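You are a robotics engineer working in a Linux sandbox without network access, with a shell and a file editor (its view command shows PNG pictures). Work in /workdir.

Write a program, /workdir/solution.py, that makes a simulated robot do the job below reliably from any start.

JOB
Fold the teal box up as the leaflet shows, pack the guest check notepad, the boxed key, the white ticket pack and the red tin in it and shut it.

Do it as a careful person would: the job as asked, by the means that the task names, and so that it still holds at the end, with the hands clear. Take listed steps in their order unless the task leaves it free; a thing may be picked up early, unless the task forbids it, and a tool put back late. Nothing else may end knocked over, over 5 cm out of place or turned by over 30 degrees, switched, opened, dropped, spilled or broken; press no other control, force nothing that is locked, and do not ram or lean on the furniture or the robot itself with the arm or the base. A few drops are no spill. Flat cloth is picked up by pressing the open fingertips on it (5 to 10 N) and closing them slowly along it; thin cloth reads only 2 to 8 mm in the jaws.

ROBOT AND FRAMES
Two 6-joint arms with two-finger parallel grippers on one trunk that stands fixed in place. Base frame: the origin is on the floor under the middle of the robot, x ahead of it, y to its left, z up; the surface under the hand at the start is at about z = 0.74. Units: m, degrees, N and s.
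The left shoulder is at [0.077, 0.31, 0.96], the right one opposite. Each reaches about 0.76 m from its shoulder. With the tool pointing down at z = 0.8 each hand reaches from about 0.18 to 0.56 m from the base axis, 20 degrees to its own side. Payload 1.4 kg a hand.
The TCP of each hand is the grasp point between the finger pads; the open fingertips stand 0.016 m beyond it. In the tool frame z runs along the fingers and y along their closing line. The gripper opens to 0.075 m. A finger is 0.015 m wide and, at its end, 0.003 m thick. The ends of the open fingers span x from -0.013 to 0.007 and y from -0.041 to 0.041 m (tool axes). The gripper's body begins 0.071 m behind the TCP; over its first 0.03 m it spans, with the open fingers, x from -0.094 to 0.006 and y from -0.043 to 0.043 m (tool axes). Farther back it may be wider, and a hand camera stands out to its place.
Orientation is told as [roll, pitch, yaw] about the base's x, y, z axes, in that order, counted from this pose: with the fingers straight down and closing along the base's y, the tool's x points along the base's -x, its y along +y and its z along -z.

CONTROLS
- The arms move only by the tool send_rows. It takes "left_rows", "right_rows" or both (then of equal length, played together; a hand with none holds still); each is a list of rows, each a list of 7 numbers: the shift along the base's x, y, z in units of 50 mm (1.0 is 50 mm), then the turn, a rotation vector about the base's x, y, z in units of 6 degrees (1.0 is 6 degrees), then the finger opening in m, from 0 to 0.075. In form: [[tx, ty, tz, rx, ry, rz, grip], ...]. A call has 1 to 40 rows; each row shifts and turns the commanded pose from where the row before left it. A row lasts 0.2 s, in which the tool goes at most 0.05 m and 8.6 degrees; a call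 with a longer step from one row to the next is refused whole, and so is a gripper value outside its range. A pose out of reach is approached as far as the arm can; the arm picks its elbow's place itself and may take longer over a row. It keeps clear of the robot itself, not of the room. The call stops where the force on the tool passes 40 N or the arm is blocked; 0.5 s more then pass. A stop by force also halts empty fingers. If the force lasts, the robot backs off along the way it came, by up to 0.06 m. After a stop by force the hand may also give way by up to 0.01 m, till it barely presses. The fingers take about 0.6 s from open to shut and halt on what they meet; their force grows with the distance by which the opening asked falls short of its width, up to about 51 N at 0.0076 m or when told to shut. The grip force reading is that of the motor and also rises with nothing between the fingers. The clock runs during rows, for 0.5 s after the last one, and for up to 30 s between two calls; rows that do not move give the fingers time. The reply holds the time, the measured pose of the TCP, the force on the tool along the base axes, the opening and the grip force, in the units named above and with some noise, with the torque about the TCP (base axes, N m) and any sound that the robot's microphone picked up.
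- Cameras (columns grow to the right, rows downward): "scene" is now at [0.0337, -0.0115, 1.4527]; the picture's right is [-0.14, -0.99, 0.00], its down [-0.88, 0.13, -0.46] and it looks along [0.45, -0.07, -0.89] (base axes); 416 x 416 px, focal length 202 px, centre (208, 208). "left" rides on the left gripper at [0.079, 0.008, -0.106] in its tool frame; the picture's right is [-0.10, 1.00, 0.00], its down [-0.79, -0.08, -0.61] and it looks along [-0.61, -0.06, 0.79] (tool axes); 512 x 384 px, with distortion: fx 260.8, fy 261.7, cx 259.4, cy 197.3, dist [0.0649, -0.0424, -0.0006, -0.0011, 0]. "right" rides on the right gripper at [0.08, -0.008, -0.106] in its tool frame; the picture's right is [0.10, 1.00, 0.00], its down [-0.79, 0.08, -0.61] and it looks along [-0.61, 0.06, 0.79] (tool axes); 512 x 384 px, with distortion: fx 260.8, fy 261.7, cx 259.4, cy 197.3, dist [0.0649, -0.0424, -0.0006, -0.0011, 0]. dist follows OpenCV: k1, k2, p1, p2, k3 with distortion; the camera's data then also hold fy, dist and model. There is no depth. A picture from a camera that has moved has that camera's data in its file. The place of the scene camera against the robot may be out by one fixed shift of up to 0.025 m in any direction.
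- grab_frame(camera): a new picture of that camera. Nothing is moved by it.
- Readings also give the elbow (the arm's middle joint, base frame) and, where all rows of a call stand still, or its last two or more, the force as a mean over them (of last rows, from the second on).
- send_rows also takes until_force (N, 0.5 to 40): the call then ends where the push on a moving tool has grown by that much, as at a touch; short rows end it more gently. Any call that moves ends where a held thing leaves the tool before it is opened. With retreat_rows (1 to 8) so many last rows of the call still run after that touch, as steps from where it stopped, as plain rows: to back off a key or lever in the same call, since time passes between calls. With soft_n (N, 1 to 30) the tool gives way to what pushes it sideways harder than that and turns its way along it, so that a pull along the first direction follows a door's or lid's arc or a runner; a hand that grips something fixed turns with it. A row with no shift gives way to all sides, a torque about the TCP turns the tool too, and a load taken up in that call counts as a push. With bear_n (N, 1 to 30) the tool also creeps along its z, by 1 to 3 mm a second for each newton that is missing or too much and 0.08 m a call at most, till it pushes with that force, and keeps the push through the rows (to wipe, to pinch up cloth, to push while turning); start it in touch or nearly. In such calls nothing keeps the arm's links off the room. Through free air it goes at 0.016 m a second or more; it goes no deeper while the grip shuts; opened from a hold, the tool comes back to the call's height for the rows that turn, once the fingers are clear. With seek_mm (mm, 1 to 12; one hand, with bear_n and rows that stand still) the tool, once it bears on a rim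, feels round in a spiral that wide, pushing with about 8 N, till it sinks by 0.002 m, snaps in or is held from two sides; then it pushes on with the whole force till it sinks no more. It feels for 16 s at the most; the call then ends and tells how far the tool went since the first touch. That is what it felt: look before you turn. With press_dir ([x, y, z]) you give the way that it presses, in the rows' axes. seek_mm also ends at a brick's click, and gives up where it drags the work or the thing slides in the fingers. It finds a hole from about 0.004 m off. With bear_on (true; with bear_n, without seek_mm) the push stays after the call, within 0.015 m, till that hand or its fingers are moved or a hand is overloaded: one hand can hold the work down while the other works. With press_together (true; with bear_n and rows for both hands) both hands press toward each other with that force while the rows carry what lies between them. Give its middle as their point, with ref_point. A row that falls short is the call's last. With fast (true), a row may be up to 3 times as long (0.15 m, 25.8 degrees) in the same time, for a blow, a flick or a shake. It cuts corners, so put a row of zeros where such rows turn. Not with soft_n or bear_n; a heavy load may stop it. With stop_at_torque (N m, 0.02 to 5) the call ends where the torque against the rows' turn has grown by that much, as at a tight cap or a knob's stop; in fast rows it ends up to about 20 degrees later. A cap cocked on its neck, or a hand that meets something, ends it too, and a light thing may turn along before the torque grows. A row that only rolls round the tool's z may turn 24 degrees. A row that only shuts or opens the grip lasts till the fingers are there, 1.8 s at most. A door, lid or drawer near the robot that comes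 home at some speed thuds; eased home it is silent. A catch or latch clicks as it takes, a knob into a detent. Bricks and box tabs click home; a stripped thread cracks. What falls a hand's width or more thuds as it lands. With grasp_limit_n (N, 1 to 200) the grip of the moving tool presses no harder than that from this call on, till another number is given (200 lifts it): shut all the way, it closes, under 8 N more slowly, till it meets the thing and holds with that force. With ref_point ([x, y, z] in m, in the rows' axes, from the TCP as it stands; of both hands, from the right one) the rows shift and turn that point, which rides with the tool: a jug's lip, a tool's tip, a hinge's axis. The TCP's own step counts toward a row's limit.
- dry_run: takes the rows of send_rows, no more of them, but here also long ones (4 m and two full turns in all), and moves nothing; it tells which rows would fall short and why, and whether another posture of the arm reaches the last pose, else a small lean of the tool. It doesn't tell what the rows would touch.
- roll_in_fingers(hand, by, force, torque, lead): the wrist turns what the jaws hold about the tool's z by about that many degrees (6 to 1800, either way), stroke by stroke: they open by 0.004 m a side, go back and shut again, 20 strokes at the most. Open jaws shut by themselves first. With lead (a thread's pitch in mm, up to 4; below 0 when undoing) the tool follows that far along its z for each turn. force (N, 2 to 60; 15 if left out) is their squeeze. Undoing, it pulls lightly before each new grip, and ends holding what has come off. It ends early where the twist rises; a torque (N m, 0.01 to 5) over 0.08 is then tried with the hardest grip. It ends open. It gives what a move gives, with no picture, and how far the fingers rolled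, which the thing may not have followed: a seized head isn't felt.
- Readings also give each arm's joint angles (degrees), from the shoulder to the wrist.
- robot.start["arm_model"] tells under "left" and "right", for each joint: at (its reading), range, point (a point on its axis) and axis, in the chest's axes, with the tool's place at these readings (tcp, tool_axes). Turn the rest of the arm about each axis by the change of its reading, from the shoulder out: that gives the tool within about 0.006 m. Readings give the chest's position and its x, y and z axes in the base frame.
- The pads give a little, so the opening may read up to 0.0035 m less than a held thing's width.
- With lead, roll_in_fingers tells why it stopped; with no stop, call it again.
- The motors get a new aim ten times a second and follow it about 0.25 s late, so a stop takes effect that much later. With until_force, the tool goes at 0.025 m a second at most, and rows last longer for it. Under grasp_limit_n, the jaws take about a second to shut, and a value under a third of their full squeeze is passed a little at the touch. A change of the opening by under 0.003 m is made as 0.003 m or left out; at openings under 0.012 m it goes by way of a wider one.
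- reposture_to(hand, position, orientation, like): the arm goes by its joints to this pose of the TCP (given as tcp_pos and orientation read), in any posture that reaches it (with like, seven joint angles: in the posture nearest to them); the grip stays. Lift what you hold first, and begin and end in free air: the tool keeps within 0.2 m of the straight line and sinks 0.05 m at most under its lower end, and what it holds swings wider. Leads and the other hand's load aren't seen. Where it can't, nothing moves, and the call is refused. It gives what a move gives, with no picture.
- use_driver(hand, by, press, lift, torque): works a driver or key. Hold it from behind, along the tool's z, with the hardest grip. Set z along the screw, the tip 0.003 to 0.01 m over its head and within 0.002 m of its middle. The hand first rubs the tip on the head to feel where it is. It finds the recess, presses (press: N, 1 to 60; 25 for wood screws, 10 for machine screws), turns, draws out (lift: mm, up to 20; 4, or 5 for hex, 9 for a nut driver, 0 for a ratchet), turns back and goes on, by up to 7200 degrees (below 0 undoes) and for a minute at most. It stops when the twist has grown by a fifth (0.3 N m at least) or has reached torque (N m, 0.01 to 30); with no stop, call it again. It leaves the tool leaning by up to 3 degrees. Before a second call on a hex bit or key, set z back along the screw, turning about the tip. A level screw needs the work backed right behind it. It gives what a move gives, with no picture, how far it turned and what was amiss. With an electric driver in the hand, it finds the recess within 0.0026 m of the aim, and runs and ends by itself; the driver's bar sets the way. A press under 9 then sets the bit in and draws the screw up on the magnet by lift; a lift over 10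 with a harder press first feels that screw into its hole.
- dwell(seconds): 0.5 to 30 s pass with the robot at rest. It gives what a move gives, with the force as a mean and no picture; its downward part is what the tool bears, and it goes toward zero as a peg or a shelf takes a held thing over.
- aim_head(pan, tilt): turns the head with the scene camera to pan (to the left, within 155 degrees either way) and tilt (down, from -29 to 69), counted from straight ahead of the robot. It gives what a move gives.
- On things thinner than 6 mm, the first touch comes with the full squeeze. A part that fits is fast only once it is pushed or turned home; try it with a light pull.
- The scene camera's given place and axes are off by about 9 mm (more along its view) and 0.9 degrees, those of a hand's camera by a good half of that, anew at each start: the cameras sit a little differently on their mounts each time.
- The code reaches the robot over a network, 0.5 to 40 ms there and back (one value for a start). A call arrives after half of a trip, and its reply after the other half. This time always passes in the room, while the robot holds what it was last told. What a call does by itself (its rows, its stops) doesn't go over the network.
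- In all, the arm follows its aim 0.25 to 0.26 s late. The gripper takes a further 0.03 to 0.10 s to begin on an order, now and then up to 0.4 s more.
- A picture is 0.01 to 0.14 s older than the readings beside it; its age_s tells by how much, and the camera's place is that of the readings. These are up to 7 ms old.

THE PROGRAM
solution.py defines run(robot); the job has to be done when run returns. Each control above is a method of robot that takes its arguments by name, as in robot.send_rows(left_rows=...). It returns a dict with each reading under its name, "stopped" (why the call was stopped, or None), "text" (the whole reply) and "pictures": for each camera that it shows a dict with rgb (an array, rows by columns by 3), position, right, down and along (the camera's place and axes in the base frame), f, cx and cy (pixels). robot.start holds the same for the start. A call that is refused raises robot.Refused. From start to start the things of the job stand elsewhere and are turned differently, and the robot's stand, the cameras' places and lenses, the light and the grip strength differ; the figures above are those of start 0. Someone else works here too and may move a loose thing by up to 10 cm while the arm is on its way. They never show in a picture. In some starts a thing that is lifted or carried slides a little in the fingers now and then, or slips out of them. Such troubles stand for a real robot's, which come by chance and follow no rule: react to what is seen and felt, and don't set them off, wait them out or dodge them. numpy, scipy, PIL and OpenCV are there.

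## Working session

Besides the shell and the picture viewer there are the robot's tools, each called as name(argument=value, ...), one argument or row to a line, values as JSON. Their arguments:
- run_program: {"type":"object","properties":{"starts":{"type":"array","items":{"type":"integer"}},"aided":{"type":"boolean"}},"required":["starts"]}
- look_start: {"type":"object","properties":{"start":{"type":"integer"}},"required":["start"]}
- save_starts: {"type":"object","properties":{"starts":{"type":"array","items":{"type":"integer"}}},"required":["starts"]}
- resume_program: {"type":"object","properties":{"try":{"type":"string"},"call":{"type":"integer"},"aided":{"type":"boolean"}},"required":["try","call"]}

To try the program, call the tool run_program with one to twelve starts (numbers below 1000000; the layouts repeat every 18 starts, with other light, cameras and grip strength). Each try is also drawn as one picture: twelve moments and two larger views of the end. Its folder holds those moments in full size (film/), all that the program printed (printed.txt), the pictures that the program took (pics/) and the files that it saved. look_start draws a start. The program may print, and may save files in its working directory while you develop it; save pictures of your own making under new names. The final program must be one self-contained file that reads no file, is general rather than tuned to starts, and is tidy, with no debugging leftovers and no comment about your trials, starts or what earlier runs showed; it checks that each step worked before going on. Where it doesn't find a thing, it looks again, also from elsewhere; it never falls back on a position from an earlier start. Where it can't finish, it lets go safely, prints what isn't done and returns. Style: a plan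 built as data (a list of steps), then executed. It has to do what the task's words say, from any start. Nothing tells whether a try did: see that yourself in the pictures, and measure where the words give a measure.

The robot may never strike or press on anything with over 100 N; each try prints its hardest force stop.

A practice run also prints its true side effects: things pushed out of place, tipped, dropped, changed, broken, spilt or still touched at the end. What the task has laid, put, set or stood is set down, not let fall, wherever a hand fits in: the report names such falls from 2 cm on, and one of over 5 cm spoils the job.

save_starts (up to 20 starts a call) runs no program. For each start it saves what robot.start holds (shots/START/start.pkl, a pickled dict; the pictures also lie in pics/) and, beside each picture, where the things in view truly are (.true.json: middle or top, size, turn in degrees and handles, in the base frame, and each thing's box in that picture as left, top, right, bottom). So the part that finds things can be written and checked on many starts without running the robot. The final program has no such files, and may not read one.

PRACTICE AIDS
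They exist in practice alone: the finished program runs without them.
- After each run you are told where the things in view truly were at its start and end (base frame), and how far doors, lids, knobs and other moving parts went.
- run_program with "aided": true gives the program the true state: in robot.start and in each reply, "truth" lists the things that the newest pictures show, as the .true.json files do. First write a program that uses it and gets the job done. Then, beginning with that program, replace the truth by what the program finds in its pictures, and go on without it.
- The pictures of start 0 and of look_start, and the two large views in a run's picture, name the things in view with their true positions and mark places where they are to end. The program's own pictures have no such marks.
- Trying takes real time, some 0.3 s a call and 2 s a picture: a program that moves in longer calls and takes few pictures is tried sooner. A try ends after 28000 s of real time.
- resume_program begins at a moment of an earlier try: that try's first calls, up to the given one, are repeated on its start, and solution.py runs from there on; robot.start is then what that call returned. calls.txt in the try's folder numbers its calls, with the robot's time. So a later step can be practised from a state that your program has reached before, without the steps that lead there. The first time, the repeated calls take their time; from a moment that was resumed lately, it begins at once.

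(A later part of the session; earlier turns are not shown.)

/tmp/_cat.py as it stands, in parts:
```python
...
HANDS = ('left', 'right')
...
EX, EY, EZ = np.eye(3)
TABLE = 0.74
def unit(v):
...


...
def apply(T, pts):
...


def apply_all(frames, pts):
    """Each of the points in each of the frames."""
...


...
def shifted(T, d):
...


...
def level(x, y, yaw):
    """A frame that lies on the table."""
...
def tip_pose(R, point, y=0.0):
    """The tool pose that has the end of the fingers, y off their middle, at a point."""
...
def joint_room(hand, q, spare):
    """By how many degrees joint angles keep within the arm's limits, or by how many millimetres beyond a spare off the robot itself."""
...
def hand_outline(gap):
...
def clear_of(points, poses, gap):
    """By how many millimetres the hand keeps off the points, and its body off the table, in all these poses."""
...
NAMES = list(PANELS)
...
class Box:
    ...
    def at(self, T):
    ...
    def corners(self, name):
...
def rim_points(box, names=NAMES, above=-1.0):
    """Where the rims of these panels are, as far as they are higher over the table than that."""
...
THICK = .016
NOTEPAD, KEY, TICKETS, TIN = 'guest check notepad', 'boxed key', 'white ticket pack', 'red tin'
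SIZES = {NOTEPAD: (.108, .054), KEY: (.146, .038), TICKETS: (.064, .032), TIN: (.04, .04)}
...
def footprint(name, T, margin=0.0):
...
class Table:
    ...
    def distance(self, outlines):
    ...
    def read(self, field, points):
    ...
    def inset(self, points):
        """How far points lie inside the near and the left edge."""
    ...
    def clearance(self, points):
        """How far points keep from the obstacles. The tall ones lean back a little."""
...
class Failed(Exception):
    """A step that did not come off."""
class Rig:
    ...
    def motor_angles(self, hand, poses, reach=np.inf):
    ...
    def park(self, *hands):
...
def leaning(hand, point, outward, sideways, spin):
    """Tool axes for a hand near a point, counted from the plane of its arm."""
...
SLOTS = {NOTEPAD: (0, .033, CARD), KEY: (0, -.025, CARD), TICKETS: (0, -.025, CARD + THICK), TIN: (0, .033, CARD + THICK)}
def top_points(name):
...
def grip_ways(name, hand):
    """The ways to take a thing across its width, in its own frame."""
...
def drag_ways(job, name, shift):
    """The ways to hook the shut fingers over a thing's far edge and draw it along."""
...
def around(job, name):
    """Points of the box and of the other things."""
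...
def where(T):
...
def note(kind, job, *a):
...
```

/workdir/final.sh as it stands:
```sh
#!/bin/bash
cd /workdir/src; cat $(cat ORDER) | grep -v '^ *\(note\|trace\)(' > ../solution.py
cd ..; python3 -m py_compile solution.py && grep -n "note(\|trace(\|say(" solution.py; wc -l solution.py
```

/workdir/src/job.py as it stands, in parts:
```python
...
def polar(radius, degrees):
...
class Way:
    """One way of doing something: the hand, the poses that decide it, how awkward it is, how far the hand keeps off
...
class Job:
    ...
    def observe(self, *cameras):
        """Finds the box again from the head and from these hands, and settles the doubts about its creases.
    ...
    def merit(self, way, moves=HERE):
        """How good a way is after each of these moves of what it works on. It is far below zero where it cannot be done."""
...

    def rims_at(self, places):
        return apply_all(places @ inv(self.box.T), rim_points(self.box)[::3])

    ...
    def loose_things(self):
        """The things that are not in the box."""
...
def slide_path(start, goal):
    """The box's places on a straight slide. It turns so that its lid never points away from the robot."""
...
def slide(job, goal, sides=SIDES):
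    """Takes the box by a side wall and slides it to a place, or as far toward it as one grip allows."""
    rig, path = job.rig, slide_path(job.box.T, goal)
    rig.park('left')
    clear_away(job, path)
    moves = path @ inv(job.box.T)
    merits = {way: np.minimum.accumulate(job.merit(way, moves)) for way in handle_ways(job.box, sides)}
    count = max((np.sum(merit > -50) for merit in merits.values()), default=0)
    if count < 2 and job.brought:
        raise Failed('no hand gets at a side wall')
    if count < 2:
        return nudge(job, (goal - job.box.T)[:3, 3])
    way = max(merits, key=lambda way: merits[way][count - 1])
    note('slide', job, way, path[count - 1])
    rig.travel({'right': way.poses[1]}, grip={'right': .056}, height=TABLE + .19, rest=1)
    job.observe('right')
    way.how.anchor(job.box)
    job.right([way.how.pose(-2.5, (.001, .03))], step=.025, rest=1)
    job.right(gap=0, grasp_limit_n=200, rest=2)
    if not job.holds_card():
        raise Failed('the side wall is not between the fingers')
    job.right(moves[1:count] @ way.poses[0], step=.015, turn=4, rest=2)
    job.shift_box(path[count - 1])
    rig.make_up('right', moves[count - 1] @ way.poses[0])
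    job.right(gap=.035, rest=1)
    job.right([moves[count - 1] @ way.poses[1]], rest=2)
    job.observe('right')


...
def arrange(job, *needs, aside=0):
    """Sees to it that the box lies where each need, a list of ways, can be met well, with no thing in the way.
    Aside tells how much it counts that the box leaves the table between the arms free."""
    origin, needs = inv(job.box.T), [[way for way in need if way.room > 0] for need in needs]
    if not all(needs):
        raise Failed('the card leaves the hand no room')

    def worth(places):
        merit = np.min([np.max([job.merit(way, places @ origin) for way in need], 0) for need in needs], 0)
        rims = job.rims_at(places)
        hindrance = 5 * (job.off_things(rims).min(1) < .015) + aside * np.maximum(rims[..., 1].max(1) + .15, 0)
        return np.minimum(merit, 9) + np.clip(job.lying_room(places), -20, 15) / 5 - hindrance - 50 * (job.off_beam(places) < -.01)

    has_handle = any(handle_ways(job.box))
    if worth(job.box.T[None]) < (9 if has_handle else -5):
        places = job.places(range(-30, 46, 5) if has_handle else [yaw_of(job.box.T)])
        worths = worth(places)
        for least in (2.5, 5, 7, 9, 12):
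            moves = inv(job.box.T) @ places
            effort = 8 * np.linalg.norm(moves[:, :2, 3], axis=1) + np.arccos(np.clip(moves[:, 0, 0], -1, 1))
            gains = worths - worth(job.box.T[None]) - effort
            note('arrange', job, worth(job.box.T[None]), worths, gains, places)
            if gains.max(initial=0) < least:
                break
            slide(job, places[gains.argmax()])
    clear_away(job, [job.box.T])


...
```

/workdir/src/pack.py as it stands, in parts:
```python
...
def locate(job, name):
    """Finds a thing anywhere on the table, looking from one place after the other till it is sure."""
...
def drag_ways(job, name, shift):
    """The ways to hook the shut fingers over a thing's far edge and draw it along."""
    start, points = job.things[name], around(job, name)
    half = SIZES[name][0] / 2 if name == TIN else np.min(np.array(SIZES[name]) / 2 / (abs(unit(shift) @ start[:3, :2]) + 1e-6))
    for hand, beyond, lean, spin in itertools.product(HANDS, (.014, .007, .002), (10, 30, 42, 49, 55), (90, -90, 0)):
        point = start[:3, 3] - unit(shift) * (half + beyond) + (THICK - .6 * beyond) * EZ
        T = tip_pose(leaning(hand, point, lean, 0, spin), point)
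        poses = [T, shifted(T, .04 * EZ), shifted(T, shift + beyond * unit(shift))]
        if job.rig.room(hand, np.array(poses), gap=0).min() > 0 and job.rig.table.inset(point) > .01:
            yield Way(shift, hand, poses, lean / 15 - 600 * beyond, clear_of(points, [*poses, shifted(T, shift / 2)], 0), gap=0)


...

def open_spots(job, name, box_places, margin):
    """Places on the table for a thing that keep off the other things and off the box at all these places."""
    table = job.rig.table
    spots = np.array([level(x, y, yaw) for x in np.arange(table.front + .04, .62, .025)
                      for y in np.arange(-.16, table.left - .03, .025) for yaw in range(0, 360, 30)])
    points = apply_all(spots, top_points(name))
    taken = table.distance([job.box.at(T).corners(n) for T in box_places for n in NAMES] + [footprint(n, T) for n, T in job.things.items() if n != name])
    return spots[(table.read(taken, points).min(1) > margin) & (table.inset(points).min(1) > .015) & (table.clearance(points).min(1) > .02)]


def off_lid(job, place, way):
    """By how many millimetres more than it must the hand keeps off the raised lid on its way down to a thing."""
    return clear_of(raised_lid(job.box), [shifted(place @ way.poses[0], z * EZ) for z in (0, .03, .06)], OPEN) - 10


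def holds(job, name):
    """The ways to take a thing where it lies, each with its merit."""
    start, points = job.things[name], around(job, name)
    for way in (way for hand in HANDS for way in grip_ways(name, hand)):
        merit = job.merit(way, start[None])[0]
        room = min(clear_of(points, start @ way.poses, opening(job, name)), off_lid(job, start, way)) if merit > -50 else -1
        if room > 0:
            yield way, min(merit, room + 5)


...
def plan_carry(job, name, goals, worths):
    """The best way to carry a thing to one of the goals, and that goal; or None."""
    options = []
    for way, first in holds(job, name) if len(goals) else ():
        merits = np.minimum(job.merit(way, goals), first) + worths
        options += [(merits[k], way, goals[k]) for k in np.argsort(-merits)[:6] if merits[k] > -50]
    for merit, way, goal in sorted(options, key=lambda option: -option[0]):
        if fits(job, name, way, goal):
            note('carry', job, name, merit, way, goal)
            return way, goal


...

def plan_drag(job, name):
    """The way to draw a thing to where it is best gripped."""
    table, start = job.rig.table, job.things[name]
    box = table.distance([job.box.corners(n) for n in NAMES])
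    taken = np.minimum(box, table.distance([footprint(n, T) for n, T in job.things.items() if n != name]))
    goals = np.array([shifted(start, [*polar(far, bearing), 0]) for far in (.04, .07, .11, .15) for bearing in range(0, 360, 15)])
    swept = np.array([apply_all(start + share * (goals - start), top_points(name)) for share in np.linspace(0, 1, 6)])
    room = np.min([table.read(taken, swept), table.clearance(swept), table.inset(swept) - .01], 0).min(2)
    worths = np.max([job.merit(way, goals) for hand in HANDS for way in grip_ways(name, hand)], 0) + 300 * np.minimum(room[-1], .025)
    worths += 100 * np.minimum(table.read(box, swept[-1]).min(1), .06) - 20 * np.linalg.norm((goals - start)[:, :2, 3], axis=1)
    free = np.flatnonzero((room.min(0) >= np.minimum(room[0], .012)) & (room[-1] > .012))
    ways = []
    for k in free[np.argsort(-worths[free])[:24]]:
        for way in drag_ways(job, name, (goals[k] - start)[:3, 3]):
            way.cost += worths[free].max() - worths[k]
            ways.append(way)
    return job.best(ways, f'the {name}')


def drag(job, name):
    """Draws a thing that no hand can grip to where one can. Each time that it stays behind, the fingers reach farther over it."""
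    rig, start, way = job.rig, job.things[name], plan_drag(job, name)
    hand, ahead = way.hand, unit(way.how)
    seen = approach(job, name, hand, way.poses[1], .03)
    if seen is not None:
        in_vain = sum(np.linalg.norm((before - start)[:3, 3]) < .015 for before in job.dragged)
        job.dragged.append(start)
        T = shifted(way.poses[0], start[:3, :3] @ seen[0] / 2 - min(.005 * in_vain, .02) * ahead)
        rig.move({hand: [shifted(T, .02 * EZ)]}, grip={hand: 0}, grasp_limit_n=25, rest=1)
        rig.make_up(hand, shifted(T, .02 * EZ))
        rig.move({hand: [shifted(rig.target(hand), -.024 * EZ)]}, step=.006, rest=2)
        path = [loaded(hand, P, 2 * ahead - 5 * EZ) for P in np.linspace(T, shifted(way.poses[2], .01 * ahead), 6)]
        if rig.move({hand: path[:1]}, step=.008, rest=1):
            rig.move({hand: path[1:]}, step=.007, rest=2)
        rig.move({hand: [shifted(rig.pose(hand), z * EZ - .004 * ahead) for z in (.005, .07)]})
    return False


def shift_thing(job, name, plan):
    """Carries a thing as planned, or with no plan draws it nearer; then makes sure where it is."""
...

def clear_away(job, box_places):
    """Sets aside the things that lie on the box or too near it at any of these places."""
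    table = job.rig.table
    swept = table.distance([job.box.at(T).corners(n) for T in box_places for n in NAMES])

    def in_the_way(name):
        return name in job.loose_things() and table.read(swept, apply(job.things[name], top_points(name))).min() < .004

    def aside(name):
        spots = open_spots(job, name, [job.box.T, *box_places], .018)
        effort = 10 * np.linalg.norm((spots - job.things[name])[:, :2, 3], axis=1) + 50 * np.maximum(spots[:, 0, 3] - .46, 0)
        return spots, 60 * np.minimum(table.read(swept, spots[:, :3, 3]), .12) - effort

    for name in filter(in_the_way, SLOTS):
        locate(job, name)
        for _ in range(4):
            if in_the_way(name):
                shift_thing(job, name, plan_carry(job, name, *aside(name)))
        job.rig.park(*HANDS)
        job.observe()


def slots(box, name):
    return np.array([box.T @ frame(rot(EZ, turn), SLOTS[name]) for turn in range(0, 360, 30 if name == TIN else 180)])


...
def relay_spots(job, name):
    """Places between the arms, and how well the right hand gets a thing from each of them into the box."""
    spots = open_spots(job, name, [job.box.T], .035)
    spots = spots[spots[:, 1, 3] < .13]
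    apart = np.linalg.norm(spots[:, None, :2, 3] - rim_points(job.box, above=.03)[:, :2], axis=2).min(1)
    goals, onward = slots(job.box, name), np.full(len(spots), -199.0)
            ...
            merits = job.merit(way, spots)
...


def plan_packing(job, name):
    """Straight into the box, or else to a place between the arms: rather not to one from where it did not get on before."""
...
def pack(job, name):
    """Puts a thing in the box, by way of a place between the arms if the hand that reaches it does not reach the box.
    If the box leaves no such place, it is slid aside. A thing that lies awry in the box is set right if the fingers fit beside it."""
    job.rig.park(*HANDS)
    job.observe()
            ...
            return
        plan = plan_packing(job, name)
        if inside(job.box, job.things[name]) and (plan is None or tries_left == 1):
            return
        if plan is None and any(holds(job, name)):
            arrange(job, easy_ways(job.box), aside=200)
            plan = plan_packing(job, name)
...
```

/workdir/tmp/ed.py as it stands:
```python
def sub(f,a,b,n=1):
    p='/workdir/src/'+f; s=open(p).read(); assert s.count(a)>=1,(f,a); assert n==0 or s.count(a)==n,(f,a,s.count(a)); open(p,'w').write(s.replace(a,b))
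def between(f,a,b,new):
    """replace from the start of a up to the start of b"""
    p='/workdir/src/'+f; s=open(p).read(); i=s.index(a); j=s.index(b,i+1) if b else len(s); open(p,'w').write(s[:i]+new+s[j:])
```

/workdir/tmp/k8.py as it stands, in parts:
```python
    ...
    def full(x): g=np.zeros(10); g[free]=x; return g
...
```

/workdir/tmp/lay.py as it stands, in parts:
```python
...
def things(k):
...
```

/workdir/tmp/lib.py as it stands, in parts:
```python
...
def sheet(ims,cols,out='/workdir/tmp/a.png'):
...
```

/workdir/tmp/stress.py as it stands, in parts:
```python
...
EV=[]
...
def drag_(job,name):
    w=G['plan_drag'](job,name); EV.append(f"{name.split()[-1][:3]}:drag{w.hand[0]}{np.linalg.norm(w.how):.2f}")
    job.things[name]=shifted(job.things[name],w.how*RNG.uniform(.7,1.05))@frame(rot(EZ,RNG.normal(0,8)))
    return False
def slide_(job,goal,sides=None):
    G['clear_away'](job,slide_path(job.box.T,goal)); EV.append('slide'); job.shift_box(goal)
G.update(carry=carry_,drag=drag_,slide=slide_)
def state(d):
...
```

```bash
cd /workdir && sed -i 's/^EV=\[\]/EV=[]; G=Job.__init__.__globals__/' tmp/stress.py; export OMP_NUM_THREADS=1 OPENBLAS_NUM_THREADS=1; time timeout 560 python3 tmp/stress.py 0 2 2>&1 | tee tmp/stress0.txt | cut -c1-200
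```

```text
098_1081 s0   3s None  ok | not:r10B key:r30B pac:l20 pac:r0B tin:r0B
098_1082 s0  12s None  ok | not:l0 not:r20B key:r20B pac:dragl0.11 pac:l20 pac:r0B tin:dragl0.15 tin:r30B
098_1083 s0   4s None  ok | not:l20 not:r0B key:r30B pac:l20 pac:r0B tin:r30B
092_1030 s0   8s None  ok | not:l0 not:r0B key:r30B pac:l10 pac:r0B tin:l20 tin:r0B
092_1031 s0  14s None  ok | not:l10 not:r0B key:l0 key:r0B pac:dragl0.15 pac:l0 pac:r0B tin:l30 tin:r0B
092_1032 s0   8s None  ok | not:r30B key:l30 key:r0B pac:dragl0.11 pac:l10 pac:r0B tin:r30B
092_1033 s0  10s None  ok | not:r30B key:l30 key:r0B pac:dragl0.15 pac:l30 pac:r0B tin:l30 tin:r0B
092_1034 s0   5s None  ok | not:r10B key:dragl0.15 key:r20B pac:l10 pac:r0B tin:r0B
097_1071 s0   7s None  ok | slide not:l30 not:r0B key:l10 key:r10B pac:dragl0.15 pac:l30 pac:r0B tin:r-10B
098_1072 s0   3s None  ok | not:r30B key:r20B pac:l20 pac:r0B tin:r-10B
098_1073 s0  11s None  ok | not:l0 not:r30B key:r30B pac:dragl0.15 pac:l20 pac:r0B tin:l0 tin:r0B
098_1074 s0   3s None  ok | not:l30 not:r0B key:l10 key:r0B pac:r-20B tin:r0B
098_1075 s0   4s None  ok | not:r0B key:r0B pac:r20B tin:l0 tin:r0B
098_1076 s0   4s None  ok | not:r30B key:l0 key:r0B pac:l20 pac:r0B tin:r30B
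098_1077 s0   8s None  ok | not:l0 not:r30B key:r10B pac:l30 pac:r0B tin:l20 tin:r0B
098_1078 s0  13s None  ok | not:r30B key:r30B pac:l0 pac:r0B tin:dragl0.15 tin:l20 tin:r0B
098_1079 s0   4s None  ok | not:l0 not:r0B key:r30B pac:l20 pac:r0B tin:r30B
098_1080 s0   7s None  ok | not:l20 not:r30B key:r30B pac:l-30 pac:r0B tin:l0 tin:r0B
098_1081 s1   3s notepad (0.353,0.004,111) ok | not:r0B key:r30B pac:l20 pac:r0B tin:r0B
098_1082 s1  13s pack (0.559,-0.034,60) ok | not:l0 not:r20B key:r20B pac:dragr0.15 pac:r20B tin:dragl0.15 tin:l30 tin:r0B
098_1083 s1   4s pack (0.519,0.192,137) ok | not:l20 not:r0B key:r30B pac:l10 pac:r0B tin:r30B
092_1030 s1   7s pack (0.577,0.211,8) ok | not:l0 not:r0B key:r30B pac:l30 pac:r0B tin:l20 tin:r0B
092_1031 s1  13s notepad (0.491,0.165,26) ok | not:r30B key:l0 key:r0B pac:dragl0.15 pac:l0 pac:r0B tin:l30 tin:r0B
092_1032 s1   6s key (0.507,-0.064,104) ok | not:r30B key:r0B pac:dragl0.11 pac:l10 pac:r0B tin:r30B
092_1033 s1  10s tin (0.653,0.141,8) ok | not:r30B key:l30 key:r0B pac:dragl0.15 pac:l30 pac:r0B tin:l30 tin:r0B
092_1034 s1   3s key (0.574,0.025,31) ok | not:r10B key:r30B pac:l10 pac:r0B tin:r0B
097_1071 s1   6s key (0.489,0.087,130) ok | slide not:l30 not:r0B key:l10 key:r10B pac:dragl0.15 pac:l30 pac:r0B tin:r-10B
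098_1072 s1   3s pack (0.603,0.215,21) ok | not:r30B key:r20B pac:l30 pac:r0B tin:r-10B
098_1073 s1   8s pack (0.634,0.175,138) ok | not:l0 not:r30B key:r30B pac:l30 pac:r0B tin:l0 tin:r0B
098_1074 s1   3s notepad (0.505,0.059,156) ok | not:l10 not:r0B key:l10 key:r0B pac:r-20B tin:r0B
098_1075 s1   4s notepad (0.365,0.065,140) ok | not:r0B key:r0B pac:r20B tin:l0 tin:r0B
098_1076 s1   4s tin (0.505,0.110,-27) ok | not:r30B key:l0 key:r0B pac:l20 pac:r0B tin:r30B
098_1077 s1   8s notepad (0.485,0.178,162) ok | not:l0 not:r30B key:r10B pac:l30 pac:r0B tin:l20 tin:r0B
098_1078 s1  13s key (0.344,0.092,126) ok | not:r30B key:r0B pac:l0 pac:r0B tin:dragl0.15 tin:l-10 tin:r0B
098_1079 s1   4s pack (0.541,0.155,-173) ok | not:l0 not:r0B key:r30B pac:l20 pac:r0B tin:r30B
098_1080 s1   7s notepad (0.546,0.131,3) ok | not:l20 not:r30B key:r30B pac:l-30 pac:r0B tin:l0 tin:r0B
real	2m5.226s
user	4m1.614s
sys	0m1.589s
```

```bash
cd /workdir && export OMP_NUM_THREADS=1 OPENBLAS_NUM_THREADS=1; (python3 tmp/stress.py 2 18 > tmp/stress1.txt 2>&1; echo done) ; wc -l tmp/stress1.txt; grep -v " ok | " tmp/stress1.txt | cut -c1-260; echo; awk -F'|' '{n=split($2,a," "); if (n>11 || $2 ~ /!!/) print}' tmp/stress1.txt | grep " ok | " | cut -c1-260
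```

```text
Still running in the background as job /tmp/bash_jobs.1000/f770aecb64b1 (pid 19975).
```

```bash
cat /tmp/bash_jobs.1000/f770aecb64b1/stdout
```

```text
done
288 tmp/stress1.txt
```

```bash
cd /workdir && awk -F'|' '{n=split($2,a," "); print n, $0}' tmp/stress1.txt | sort -rn | head -8 | cut -c1-220; grep -c " ok | " tmp/stress1.txt; awk '{print $3}' tmp/stress1.txt | sort -rn | head -3; grep -c slide tmp/stress1.txt
```

```text
10 097_1071 s8   9s notepad (0.599,0.114,83) ok | not:dragl0.07 slide not:l10 not:r0B key:l10 key:r10B pac:dragl0.15 pac:l30 pac:r0B tin:r-10B
10 097_1071 s15  10s notepad (0.595,0.144,84) ok | not:dragl0.04 slide not:l0 not:r0B key:l10 key:r10B pac:dragl0.15 pac:l30 pac:r0B tin:r-10B
9 098_1082 s7  16s tin (0.677,0.089,-24) ok | not:l0 not:r20B key:r20B pac:dragl0.11 pac:l0 pac:r0B tin:dragl0.15 tin:l-10 tin:r0B
9 098_1082 s4  16s key (0.348,0.067,89) ok | not:l0 not:r20B key:r10B pac:dragl0.11 pac:l-10 pac:r0B tin:dragl0.15 tin:l30 tin:r0B
9 098_1082 s12  17s pack (0.593,0.073,64) ok | not:l0 not:r20B key:r20B pac:dragl0.11 pac:l0 pac:r0B tin:dragl0.15 tin:l20 tin:r0B
9 098_1082 s11  16s tin (0.652,0.068,-22) ok | not:l0 not:r20B key:r20B pac:dragl0.11 pac:l20 pac:r0B tin:dragl0.15 tin:l0 tin:r0B
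9 097_1071 s7   7s notepad (0.588,0.095,96) ok | slide not:l-30 not:r20B key:l10 key:r10B pac:dragl0.15 pac:l30 pac:r0B tin:r-10B
9 097_1071 s6   7s pack (0.661,0.102,137) ok | slide not:l30 not:r0B key:l10 key:r10B pac:dragl0.15 pac:l10 pac:r0B tin:r-10B
288
18s
17s
17s
16
```

```bash
cd /workdir && export OMP_NUM_THREADS=1 OPENBLAS_NUM_THREADS=1; cat > tmp/stress2.py <<'E'
"""where on the table can a thing be got from?"""
import sys; sys.path.insert(0,'tmp')
from stress import *
import stress
def one2(arg):
    d,seed=arg; RNG=stress.RNG=np.random.default_rng([seed,int(d[-4:])]); EV.clear(); t0=time.time()
    job=state(d); name=list(SLOTS)[seed%4]; t=job.rig.table
    for _ in range(3000):
        T=level(RNG.uniform(.55,.73),RNG.uniform(-.12,.28),RNG.uniform(0,180))
        P=apply(T,top_points(name))-THICK*EZ
        taken=t.distance([job.box.corners(n) for n in NAMES]+[footprint(n,X) for n,X in job.things.items() if n!=name])
        if t.read(taken,P).min()>.008 and t.inset(P).min()>.02 and .008<t.clearance(P).min()<(.04 if seed%8<4 else 9): break
    job.things[name]=T; res='ok'
    try:
        for k in range(2):
            try: G['pack'](job,name); break
            except Failed as e:
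                EV.append('!!')
                if k==1: raise
    except Failed as e: res='FAIL '+str(e)+' '+where(job.things[name])
    return f"{d[:3]}_{d[-4:]} s{seed} {time.time()-t0:3.0f}s {name.split()[-1]} {where(T)} clr {1000*t.clearance(P).min():.0f} oth {1000*t.read(taken,P).min():.0f} {res} | {' '.join(EV)}"
if __name__=='__main__':
    runs={}
    for d in sorted(glob.glob('runs/092*')+glob.glob('runs/097*')+glob.glob('runs/098*')): runs[int(d[-4:])%18]=d[5:]
    args=[(d,s) for s in range(int(sys.argv[1]),int(sys.argv[2])) for d in runs.values()]
    with mp.Pool(2) as p:
        for r in p.imap(one2,args): print(r,flush=True)
E
timeout 570 python3 tmp/stress2.py 0 8 > tmp/stress2.txt 2>&1; wc -l tmp/stress2.txt; grep -v " ok | " tmp/stress2.txt | cut -c1-220
```

```text
144 tmp/stress2.txt
098_1072 s0  15s notepad (0.687,0.176,123) clr 10 oth 46 FAIL no hand gets at the guest check notepad (0.683,0.184,144) | not:dragl0.04 not:dragl0.07 not:dragl0.04 not:dragl0.04 not:dragl0.04 not:dragl0.04 not:dragl0.07 
098_1080 s0  21s notepad (0.726,0.108,43) clr 10 oth 25 FAIL the guest check notepad did not get into the box (0.730,0.185,36) | not:dragl0.07 not:dragl0.04 not:dragl0.04 not:dragl0.04 not:dragl0.04 not:dragl0.04 not:dra
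098_1082 s1  12s key (0.720,0.075,99) clr 25 oth 15 FAIL no hand gets at the boxed key (0.797,0.114,72) | key:dragl0.04 key:dragl0.04 key:dragl0.04 key:dragl0.04 key:dragl0.04 key:dragl0.04 key:dragl0.04 !! !!
098_1083 s1  10s key (0.699,0.185,13) clr 15 oth 15 FAIL no hand gets at the boxed key (0.698,0.190,22) | key:dragl0.04 key:dragl0.04 key:dragl0.04 key:dragl0.04 key:dragl0.04 key:dragl0.04 key:dragl0.04 key:dragl0.04 !!
097_1071 s1   4s key (0.705,-0.108,93) clr 15 oth 45 FAIL no hand gets at the boxed key (0.705,-0.108,93) | !! !!
098_1072 s1   3s key (0.682,0.190,79) clr 10 oth 70 FAIL no hand gets at the boxed key (0.643,0.190,82) | key:dragl0.04 !! !!
098_1075 s1   2s key (0.699,0.130,13) clr 15 oth 106 FAIL no hand gets at the boxed key (0.699,0.130,13) | !! !!
098_1078 s1   4s key (0.721,0.113,99) clr 9 oth 15 FAIL no hand gets at the boxed key (0.792,0.130,90) | key:dragl0.04 key:dragl0.04 !! !!
098_1079 s1   2s key (0.617,0.096,90) clr 10 oth 25 FAIL no hand gets at the boxed key (0.617,0.096,90) | !! !!
097_1071 s2   4s pack (0.693,-0.045,77) clr 30 oth 131 FAIL no hand gets at the white ticket pack (0.693,-0.045,77) | !! !!
098_1072 s2   6s pack (0.698,0.150,95) clr 10 oth 199 FAIL no hand gets at the white ticket pack (0.698,0.150,95) | !! !!
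098_1083 s3  10s tin (0.687,0.104,104) clr 13 oth 50 FAIL no hand gets at the red tin (0.687,0.104,104) | !! !!
092_1032 s3   7s tin (0.620,0.058,90) clr 20 oth 22 FAIL no hand gets at the red tin (0.620,0.058,90) | !! !!
092_1034 s3   7s tin (0.727,-0.030,82) clr 30 oth 99 FAIL no hand gets at the red tin (0.727,-0.030,82) | !! !!
097_1071 s3   6s tin (0.708,-0.027,150) clr 13 oth 10 FAIL no hand gets at the red tin (0.708,-0.027,150) | !! !!
098_1075 s3   6s tin (0.709,0.122,73) clr 24 oth 212 FAIL no hand gets at the red tin (0.709,0.122,73) | !! !!
092_1031 s4  36s notepad (0.708,0.113,63) clr 65 oth 10 FAIL the guest check notepad did not get into the box (0.720,0.116,59) | not:dragl0.04 not:dragl0.04 not:dragl0.04 not:dragl0.04 not:dragl0.04 not:dragl0.04 not:dra
098_1072 s4   3s notepad (0.717,0.175,52) clr 9 oth 85 FAIL no hand gets at the guest check notepad (0.717,0.175,52) | !! !!
098_1079 s4   4s notepad (0.699,0.204,163) clr 10 oth 40 FAIL no hand gets at the guest check notepad (0.737,0.214,168) | not:dragl0.04 !! !!
098_1083 s5   2s key (0.696,0.196,15) clr 20 oth 15 FAIL no hand gets at the boxed key (0.696,0.196,15) | !! !!
098_1080 s5  20s key (0.717,0.177,100) clr 52 oth 40 FAIL the boxed key did not get into the box (0.732,0.149,116) | key:dragl0.04 key:dragl0.04 key:dragl0.04 key:dragl0.04 key:dragl0.04 key:dragl0.04 key:dragl0.04 key:d
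092_1032 s7  59s tin (0.725,0.138,149) clr 35 oth 30 FAIL the red tin did not get into the box (0.706,0.119,139) | tin:dragl0.04 tin:dragl0.04 tin:dragl0.04 tin:dragl0.04 tin:dragl0.04 tin:dragl0.04 tin:dragl0.04 tin:dra
097_1071 s7  10s tin (0.564,-0.064,155) clr 155 oth 32 FAIL no hand gets at the red tin (0.564,-0.064,155) | !! !!
```

```bash
cd /workdir && python3 - <<'E'
import sys; sys.path.insert(0,'tmp')
from ed import sub,between
sub('pack.py','''        if plan is None and any(holds(job, name)):
''','''        by_the_box = np.linalg.norm((rim_points(job.box) - job.things[name][:3, 3])[:, :2], axis=1).min() < .08
        if plan is None and (by_the_box or any(holds(job, name))):
''',1)
E
export OMP_NUM_THREADS=1 OPENBLAS_NUM_THREADS=1; cat > tmp/t9.py <<'E'
import sys; sys.path.insert(0,'tmp')
from stress2 import *
for a in (('097_start1071',7),('092_start1032',3),('098_start1079',1)): print(one2(a))
E
python3 tmp/t9.py; ./final.sh; python3 tmp/undefined.py; ./build.sh ""
```

```text
097_1071 s7   2s tin (0.564,-0.064,155) clr 155 oth 32 ok | slide tin:r30B
092_1032 s3   6s tin (0.620,0.058,90) clr 20 oth 22 FAIL no hand gets at the red tin (0.620,0.058,90) | !! !!
098_1079 s1   2s key (0.617,0.096,90) clr 10 oth 25 FAIL no hand gets at the boxed key (0.617,0.096,90) | !! !!
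2316 solution.py
undefined set()
unused ['run', 'torque'] twice set()
```

```bash
cd /workdir && export OMP_NUM_THREADS=1 OPENBLAS_NUM_THREADS=1; cat > tmp/t9.py <<'E'
import sys; sys.path.insert(0,'tmp')
from stress2 import *
ims=[]
for d,name,T in (('092_start1032',TIN,level(.62,.058,0)),('098_start1079',KEY,level(.617,.096,90)),('098_start1072',KEY,level(.643,.19,82)),('098_start1083',TIN,level(.687,.104,0)),('098_start1072',TICKETS,level(.698,.15,95)),('097_start1071',TICKETS,level(.693,-.045,77))):
    job=state(d); job.things[name]=start=T; table=job.rig.table
    box = table.distance([job.box.corners(n) for n in NAMES])
    taken = np.minimum(box, table.distance([footprint(n, T) for n, T in job.things.items() if n != name]))
    goals = np.array([shifted(start, [*polar(far, bearing), 0]) for far in (.04, .07, .11, .15) for bearing in range(0, 360, 15)])
    swept = np.array([apply_all(start + share * (goals - start), top_points(name)) for share in np.linspace(0, 1, 6)])
    room = np.min([table.read(taken, swept), table.clearance(swept), table.inset(swept) - .01], 0).min(2)
    worths = np.max([job.merit(way, goals) for hand in HANDS for way in grip_ways(name, hand)], 0) + 300 * np.minimum(room[-1], .025)
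    free = np.flatnonzero((room.min(0) >= np.minimum(room[0], .012)) & (room[-1] > .012))
    print(d,name,room[0,0],len(free))
    for i,k in enumerate(free[np.argsort(-worths[free])][:4]):
        shift=(goals[k] - start)[:3, 3]; ways=list(drag_ways(job, name, shift))
        half = SIZES[name][0] / 2 if name == TIN else np.min(np.array(SIZES[name]) / 2 / (abs(unit(shift) @ start[:3, :2]) + 1e-6))
        best=[]
        for hand,lean,spin in itertools.product(HANDS,(10,30,36,42,49,55),range(-180,180,30)):
            point = start[:3, 3] - unit(shift) * (half + .002) + (THICK - .0012) * EZ
            P = tip_pose(leaning(hand, point, lean, 0, spin), point); poses=np.array([P,shifted(P,.04*EZ),shifted(P,shift)])
            jr=joint_room(hand,job.rig.motor_angles(hand,poses),0).min(); cl=1000*table.clearance(apply_all(poses,hand_outline(0))).min(); cf=clear_of(around(job,name),poses,0)
            best.append((round(min(jr,cl,cf),1),hand,lean,spin,round(jr,1),round(cl,1),round(cf,1)))
        print('  ',shift[:2],round(worths[k],1),len(ways),max([round(job.merit(w)[0],1) for w in ways],default=None),[tuple(map(lambda x:x if isinstance(x,str) else float(x),b)) for b in sorted(best)[::-1][:2]])
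    im=np.full((*table.SHAPE,3),200,np.uint8); im[table.low<0]=(200,80,200); im[taken<=0]=(0,120,120); im[table.distance([footprint(name,start)])<=0]=(255,0,0); im[table.inset(table.cells)<0]//=2
    ims.append(cv2.resize(np.ascontiguousarray(im[170:40:-1,260:130:-1]),None,fx=2,fy=2,interpolation=cv2.INTER_NEAREST))
sheet(ims,6)
E
python3 tmp/t9.py
```

```text
092_start1032 red tin 0.02 0
098_start1079 boxed key 0.01 1
   [-0.01  -0.039] -128.7 37 18.4 [(23.6, 'left', 42.0, 60.0, 60.6, 25.4, 23.6), (20.5, 'left', 42.0, 90.0, 31.1, 20.5, 21.8)]
098_start1072 boxed key 0.015 0
098_start1083 red tin 0.015 22
   [-0.028  0.106] 9.2 0 None [(5.0, 'left', 49.0, 60.0, 39.3, 5.0, 10.7), (1.0, 'left', 55.0, 60.0, 47.9, 8.0, 1.0)]
   [-0.035  0.061] 5.5 0 None [(3.4, 'left', 55.0, 60.0, 45.9, 5.0, 3.4), (0.0, 'left', 49.0, 60.0, 36.9, 0.0, 13.0)]
   [-0.018  0.068] -109.1 0 None [(5.0, 'left', 49.0, 60.0, 39.3, 5.0, 12.1), (2.4, 'left', 55.0, 60.0, 47.9, 8.0, 2.4)]
   [-0.028  0.028] -111.7 0 None [(0.0, 'left', 55.0, 60.0, 44.3, 0.0, 3.4), (-2.4, 'left', 49.0, 30.0, 28.4, 5.0, -2.4)]
098_start1072 white ticket pack 0.01 30
   [-0.145  0.039] 17.5 2 -119.6 [(-2.4, 'left', 49.0, 30.0, 23.4, 10.0, -2.4), (-5.0, 'left', 55.0, 90.0, 30.5, -5.0, 11.0)]
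   [-0.13   0.075] 15.0 0 None [(-2.4, 'left', 49.0, 30.0, 22.1, 5.0, -2.4), (-5.0, 'left', 55.0, 90.0, 30.5, -5.0, 14.7)]
   [-0.15  0.  ] 13.5 3 -119.6 [(-2.4, 'left', 49.0, 30.0, 24.5, 15.0, -2.4), (-3.0, 'left', 49.0, 0.0, 21.5, 0.0, -3.0)]
   [-0.11  0.  ] 10.9 3 -119.6 [(-2.4, 'left', 49.0, 30.0, 24.5, 15.0, -2.4), (-3.4, 'left', 49.0, 0.0, 21.5, 0.0, -3.4)]
097_start1071 white ticket pack 0.03035533905932738 53
   [-0.106 -0.106] 13.8 17 -113.3 [(-6.7, 'right', 55.0, -60.0, 20.4, 30.4, -6.7), (-8.4, 'left', 55.0, 90.0, 14.5, 30.4, -8.4)]
   [-0.145  0.039] 10.4 21 -113.5 [(3.8, 'left', 55.0, 90.0, 3.8, 35.0, 5.7), (-4.3, 'right', 36.0, 120.0, -1.9, 35.0, -4.3)]
   [-0.15  0.  ] 9.8 19 -113.5 [(-6.5, 'right', 49.0, -120.0, -0.5, 30.0, -6.5), (-7.1, 'right', 42.0, -120.0, -0.7, 30.0, -7.1)]
   [-0.075 -0.13 ] 9.6 20 -105.2 [(1.5, 'right', 55.0, -60.0, 21.7, 37.7, 1.5), (-1.9, 'right', 49.0, -60.0, -1.6, 37.7, -1.9)]
```

View /workdir/tmp/a.png

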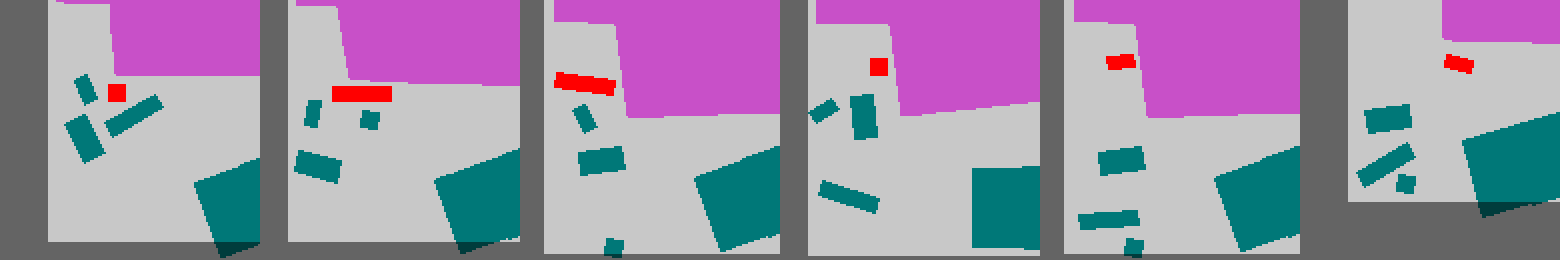

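```bash
cd /workdir && cp -r src old/src17 && grep -n "clear_away\|open_spots\|plan_drag" src/*.py && python3 - <<'E'
import sys; sys.path.insert(0,'tmp')
from ed import sub,between
sub('job.py','''    def rims_at(self, places):''','''    def outlines_at(self, places):
        return [self.box.at(T).corners(n) for T in places for n in NAMES]

    def rims_at(self, places):''',1)
sub('job.py','clear_away(job, path)','clear_away(job, job.outlines_at(path))',1)
sub('job.py','clear_away(job, [job.box.T])','clear_away(job, job.outlines_at([job.box.T]))',1)
between('pack.py','def open_spots(job, name, box_places, margin):','def off_lid(','''def taken_ground(job, name, outlines=()):
    """How far each place on the table is from the box, from the other things and from these outlines."""
    others = [footprint(n, T) for n, T in job.things.items() if n != name]
    return job.rig.table.distance([*job.outlines_at([job.box.T]), *others, *outlines])


def open_spots(job, name, margin, outlines=()):
    """Places on the table for a thing that keep off the box, off the other things and off these outlines."""
    table = job.rig.table
    spots = np.array([level(x, y, yaw) for x in np.arange(table.front + .04, .62, .025)
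                      for y in np.arange(-.16, table.left - .03, .025) for yaw in range(0, 360, 30)])
    points = apply_all(spots, top_points(name))
    free = table.read(taken_ground(job, name, outlines), points).min(1) > margin
    return spots[free & (table.inset(points).min(1) > .015) & (table.clearance(points).min(1) > .02)]


''')
between('pack.py','def plan_drag(job, name):','def drag(job, name):','''def plan_drag(job, name):
    """The way to draw a thing to where it is best gripped, or None."""
    table, start = job.rig.table, job.things[name]
    goals = np.array([shifted(start, [*polar(far, bearing), 0]) for far in (.04, .07, .11, .15) for bearing in range(0, 360, 15)])
    swept = np.array([apply_all(start + share * (goals - start), top_points(name)) for share in np.linspace(0, 1, 6)])
    room = np.min([table.read(taken_ground(job, name), swept), table.clearance(swept), table.inset(swept) - .01], 0).min(2)
    off_box = table.read(table.distance(job.outlines_at([job.box.T])), swept[-1]).min(1)
    worths = np.max([job.merit(way, goals) for hand in HANDS for way in grip_ways(name, hand)], 0) + 300 * np.minimum(room[-1], .025)
    worths += 100 * np.minimum(off_box, .06) - 20 * np.linalg.norm((goals - start)[:, :2, 3], axis=1)
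    free = np.flatnonzero((room.min(0) >= np.minimum(room[0], .012)) & (room[-1] > .012) & (worths > -50))
    options = [(job.merit(way)[0] + worths[k], way) for k in free[np.argsort(-worths[free])[:24]]
               for way in drag_ways(job, name, (goals[k] - start)[:3, 3])]
    merit, way = max(options, key=lambda option: option[0], default=(-99, None))
    note('choose', job, f'the {name}', way)
    return way if merit > -50 else None


''')
sub('pack.py','''    rig, start, way = job.rig, job.things[name], plan_drag(job, name)
''','''    rig, start, way = job.rig, job.things[name], plan_drag(job, name)
    if way is None:
        raise Failed(f'no hand gets at the {name}')
''',1)
between('pack.py','def clear_away(job, box_places):','def slots(box, name):','''def clear_away(job, outlines, names=tuple(SLOTS)):
    """Sets aside those of these things that lie on any of the outlines or too near it."""
    table = job.rig.table
    swept = table.distance(outlines)

    def in_the_way(name):
        return name in job.loose_things() and table.read(swept, apply(job.things[name], top_points(name))).min() < .004

    def aside(name):
        spots = open_spots(job, name, .018, outlines)
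        effort = 10 * np.linalg.norm((spots - job.things[name])[:, :2, 3], axis=1) + 50 * np.maximum(spots[:, 0, 3] - .46, 0)
        return spots, 60 * np.minimum(table.read(swept, spots[:, :3, 3]), .12) - effort

    for name in filter(in_the_way, names):
        locate(job, name)
        for _ in range(4):
            if in_the_way(name):
                shift_thing(job, name, plan_carry(job, name, *aside(name)))
        job.rig.park(*HANDS)
        job.observe()


def clear_lane(job, name):
    """Sets aside what hems a thing in on the side of the robot."""
    start = job.things[name]
    inward = unit((.35, .12, TABLE) - start[:3, 3])
    lane = [footprint(name, shifted(start, far * inward), .025) for far in np.linspace(0, .15, 6)]
    clear_away(job, lane, [other for other in SLOTS if other != name])


''')
sub('pack.py','open_spots(job, name, [job.box.T], .035)','open_spots(job, name, .035)',1)
sub('pack.py','''            plan = plan_packing(job, name)
        shift_thing(job, name, plan)''','''            plan = plan_packing(job, name)
        if plan is None and plan_drag(job, name) is None:
            clear_lane(job, name)
            plan = plan_packing(job, name)
        shift_thing(job, name, plan)''',1)
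sub('pack.py','(10, 30, 42, 49, 55), (90, -90, 0)):','(10, 30, 42, 49, 55), (90, -90, 60, -60, 0)):',1)
sub('pack.py','''            yield Way(shift, hand, poses, lean / 15 - 600 * beyond, clear_of(points, [*poses, shifted(T, shift / 2)], 0), gap=0)''','''            cost = lean / 15 - 600 * beyond + 4 * (abs(spin) == 60)
            yield Way(shift, hand, poses, cost, clear_of(points, [*poses, shifted(T, shift / 2)], 0), gap=0)''',1)
E
python3 - <<'E'
s=open('/workdir/tmp/stress.py').read()
s=s.replace("w=G['plan_drag'](job,name); EV","w=G['plan_drag'](job,name)\n    if w is None: raise Failed('no hand gets at the '+name)\n    EV")
s=s.replace("G['clear_away'](job,slide_path(job.box.T,goal))","G['clear_away'](job,job.outlines_at(slide_path(job.box.T,goal)))")
open('/workdir/tmp/stress.py','w').write(s)
E
export OMP_NUM_THREADS=1 OPENBLAS_NUM_THREADS=1; timeout 570 python3 tmp/stress2.py 0 8 > tmp/stress2b.txt 2>&1; wc -l tmp/stress2b.txt; grep -v " ok | " tmp/stress2b.txt | cut -c1-200
```

```text
src/job.py:205:    clear_away(job, path)
src/job.py:274:    clear_away(job, [job.box.T])
src/pack.py:101:def open_spots(job, name, box_places, margin):
src/pack.py:234:def plan_drag(job, name):
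src/pack.py:255:    rig, start, way = job.rig, job.things[name], plan_drag(job, name)
src/pack.py:279:def clear_away(job, box_places):
src/pack.py:288:        spots = open_spots(job, name, [job.box.T, *box_places], .018)
src/pack.py:320:    spots = open_spots(job, name, [job.box.T], .035)
144 tmp/stress2b.txt
097_1071 s1   3s key (0.705,-0.108,93) clr 15 oth 45 FAIL no hand gets at the boxed key (0.705,-0.108,93) | pac:dragl0.11 pac:l30 !! !!
098_1075 s1   3s key (0.699,0.130,13) clr 15 oth 106 FAIL no hand gets at the boxed key (0.699,0.130,13) | tin:l0 !! !!
098_1072 s2  11s pack (0.698,0.150,95) clr 10 oth 199 FAIL no hand gets at the white ticket pack (0.698,0.150,95) | !! !!
098_1078 s2  14s pack (0.729,0.079,38) clr 15 oth 10 FAIL no hand gets at the white ticket pack (0.729,0.079,38) | tin:dragl0.11 tin:l30 !! !!
092_1034 s3  13s tin (0.727,-0.030,82) clr 30 oth 99 FAIL no hand gets at the red tin (0.727,-0.030,82) | key:dragl0.15 !! !!
098_1075 s3  12s tin (0.709,0.122,73) clr 24 oth 212 FAIL no hand gets at the red tin (0.709,0.122,73) | !! !!
098_1072 s4   6s notepad (0.717,0.175,52) clr 9 oth 85 FAIL no hand gets at the guest check notepad (0.717,0.175,52) | pac:l20 !! !!
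```

```bash
cd /workdir && export OMP_NUM_THREADS=1 OPENBLAS_NUM_THREADS=1; cat > tmp/stress3.py <<'E'
"""all four things anywhere"""
import sys; sys.path.insert(0,'tmp')
from stress import *
import stress
def one3(arg):
    d,seed=arg; RNG=stress.RNG=np.random.default_rng([seed,int(d[-4:]),3]); EV.clear(); t0=time.time()
    job=state(d); t=job.rig.table; job.things={}; x0=t.front+.05
    for name in SLOTS:
        for _ in range(3000):
            T=level(RNG.uniform(x0 if seed%2 else .45,.67),RNG.uniform(-.05,.28),RNG.uniform(0,180))
            P=apply(T,top_points(name))-THICK*EZ
            if t.read(taken_ground(job,name),P).min()>.015 and t.inset(P).min()>.02 and .015<t.clearance(P).min(): break
        job.things[name]=T
    res='ok'; w=' '.join(where(T) for T in job.things.values())
    try:
        for name in SLOTS:
            for k in range(2):
                try: G['pack'](job,name); break
                except Failed as e:
                    EV.append('!!')
                    if k==1: raise
    except Failed as e: res='FAIL '+str(e)+' '+where(job.things[name])
    return f"{d[:3]}_{d[-4:]} s{seed} {time.time()-t0:3.0f}s {w} {res} | {' '.join(EV)}"
if __name__=='__main__':
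    runs={}
    for d in sorted(glob.glob('runs/092*')+glob.glob('runs/097*')+glob.glob('runs/098*')): runs[int(d[-4:])%18]=d[5:]
    args=[(d,s) for s in range(int(sys.argv[1]),int(sys.argv[2])) for d in runs.values()]
    with mp.Pool(2) as p:
        for r in p.imap(one3,args): print(r,flush=True)
E
timeout 570 python3 tmp/stress3.py 0 6 > tmp/stress3.txt 2>&1; wc -l tmp/stress3.txt; grep -v " ok | " tmp/stress3.txt | cut -c1-260;  awk -F'|' '{n=split($2,a," "); print n, $0}' tmp/stress3.txt | sort -rn | head -4 | cut -c1-300
```

```text
80 tmp/stress3.txt
097_1071 s0  87s (0.542,0.036,91) (0.645,-0.045,31) (0.497,0.155,149) (0.636,0.049,106) FAIL the boxed key did not get into the box (0.627,-0.105,14) | not:l30 not:r0B key:dragl0.04 key:dragr0.04 key:dragr0.04 key:dragr0.04 key:dragr0.04 key:dragr0.04 key:drag
097_1071 s1 111s (0.619,0.017,30) (0.481,0.066,113) (0.544,0.103,127) (0.412,0.034,147) FAIL the guest check notepad did not get into the box (0.610,-0.174,78) | not:dragl0.04 not:dragr0.04 not:dragr0.04 not:dragr0.04 not:dragr0.04 not:dragr0.04 not:dragr0.04 
20 097_1071 s0  87s (0.542,0.036,91) (0.645,-0.045,31) (0.497,0.155,149) (0.636,0.049,106) FAIL the boxed key did not get into the box (0.627,-0.105,14) | not:l30 not:r0B key:dragl0.04 key:dragr0.04 key:dragr0.04 key:dragr0.04 key:dragr0.04 key:dragr0.04 key:dragr0.04 key:dragr0.04 !! key:dragr0.04 
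19 097_1071 s1 111s (0.619,0.017,30) (0.481,0.066,113) (0.544,0.103,127) (0.412,0.034,147) FAIL the guest check notepad did not get into the box (0.610,-0.174,78) | not:dragl0.04 not:dragr0.04 not:dragr0.04 not:dragr0.04 not:dragr0.04 not:dragr0.04 not:dragr0.04 not:dragr0.04 !! not:dragr0.04 not:dr
17 092_1033 s1  96s (0.636,-0.016,16) (0.394,-0.036,91) (0.570,0.044,54) (0.523,-0.023,52) ok | not:dragl0.15 not:dragr0.04 not:dragr0.04 not:dragr0.04 not:dragr0.04 not:dragr0.04 not:dragr0.04 not:dragr0.04 !! not:dragr0.04 not:dragr0.04 not:dragr0.04 not:r20B key:r-10B pac:dragl0.11 pac:r30B tin:r
9 098_1083 s2   4s (0.634,0.190,90) (0.466,0.061,130) (0.528,0.115,9) (0.523,0.204,39) ok | key:l10 pac:l20 tin:l0 not:dragl0.11 not:l0 not:r10B key:r0B pac:r0B tin:r30B
```

```bash
cd /workdir && python3 - <<'E'
import sys; sys.path.insert(0,'tmp')
from ed import sub,between
sub('pack.py','''def holds(job, name):
    """The ways to take a thing where it lies, each with its merit."""
    start, points = job.things[name], around(job, name)
''','''def holds(job, name, start):
    """The ways to take a thing at a place, each with its merit."""
    points = around(job, name)
''',1)
sub('pack.py','in holds(job, name) if len(goals)','in holds(job, name, job.things[name]) if len(goals)',1)
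sub('pack.py','''    options = [(job.merit(way)[0] + worths[k], way) for k in free[np.argsort(-worths[free])[:24]]
               for way in drag_ways(job, name, (goals[k] - start)[:3, 3])]
    merit, way = max(options, key=lambda option: option[0], default=(-99, None))
    note('choose', job, f'the {name}', way)
    return way if merit > -50 else None
''','''    options = [(job.merit(way)[0] + worths[k], way, k) for k in free[np.argsort(-worths[free])[:24]]
               for way in drag_ways(job, name, (goals[k] - start)[:3, 3])]
    gripped = functools.cache(lambda k: any(merit > 0 for _, merit in holds(job, name, goals[k])))
    return next((way for merit, way, k in sorted(options, key=lambda option: -option[0]) if merit > -50 and gripped(k)), None)
''',1)
sub('pack.py','''    if way is None:
        raise Failed(f'no hand gets at the {name}')
''','''    note('choose', job, f'the {name}', way)
    if way is None:
        raise Failed(f'no hand gets at the {name}')
''',1)
sub('pack.py','''        by_the_box = np.linalg.norm((rim_points(job.box) - job.things[name][:3, 3])[:, :2], axis=1).min() < .08
        if plan is None and (by_the_box or any(holds(job, name))):
''','''        if plan is None and (any(holds(job, name, job.things[name])) or plan_drag(job, name) is None):
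''',1)
sub('pack.py','''    If the box leaves no such place, it is slid aside. A thing that lies awry in the box is set right if the fingers fit beside it."""''','''    If the box or another thing is in the way, it is moved aside. A thing that lies awry in the box is set right if the fingers
    fit beside it."""''',1)
E
sed -i 's/functools.cache(lambda/functools.lru_cache(None)(lambda/' src/pack.py
export OMP_NUM_THREADS=1 OPENBLAS_NUM_THREADS=1; cat > tmp/t9.py <<'E'
import sys; sys.path.insert(0,'tmp')
from stress3 import *
with mp.Pool(2) as p:
  for r in p.imap(one3,(('097_start1071',0),('097_start1071',1),('092_start1033',1),('098_start1083',2))): print(r)
E
python3 tmp/t9.py
```

```text
097_1071 s0  21s (0.542,0.036,91) (0.645,-0.045,31) (0.497,0.155,149) (0.636,0.049,106) ok | not:l30 not:r0B key:dragr0.11 key:r30B pac:l10 pac:r0B tin:dragl0.15 tin:r30B
097_1071 s1  15s (0.619,0.017,30) (0.481,0.066,113) (0.544,0.103,127) (0.412,0.034,147) ok | slide not:dragl0.07 not:r30B key:l20 key:r0B pac:l20 pac:r0B tin:r0B
092_1033 s1  12s (0.636,-0.016,16) (0.394,-0.036,91) (0.570,0.044,54) (0.523,-0.023,52) ok | not:dragl0.11 not:r20B key:r-10B pac:dragl0.11 pac:r30B tin:r20B
098_1083 s2   4s (0.634,0.190,90) (0.466,0.061,130) (0.528,0.115,9) (0.523,0.204,39) ok | key:l10 pac:l20 tin:l0 not:dragl0.11 not:l0 not:r10B key:r0B pac:r0B tin:r30B
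```

```bash
cd /workdir && export OMP_NUM_THREADS=1 OPENBLAS_NUM_THREADS=1; python3 tmp/stress3.py 0 8 > tmp/stress3.txt 2>&1; python3 tmp/stress2.py 0 8 > tmp/stress2b.txt 2>&1; python3 tmp/stress.py 0 4 > tmp/stress1.txt 2>&1; for f in tmp/stress3.txt tmp/stress2b.txt tmp/stress1.txt; do wc -l $f; grep -v " ok | " $f | cut -c1-230;  awk -F'|' '{n=split($2,a," "); print n, $0}' $f | grep " ok | " | sort -rn | head -2 | cut -c1-260; done
```

```text
Still running in the background as job /tmp/bash_jobs.1000/efe73d2204d1 (pid 20456).
```

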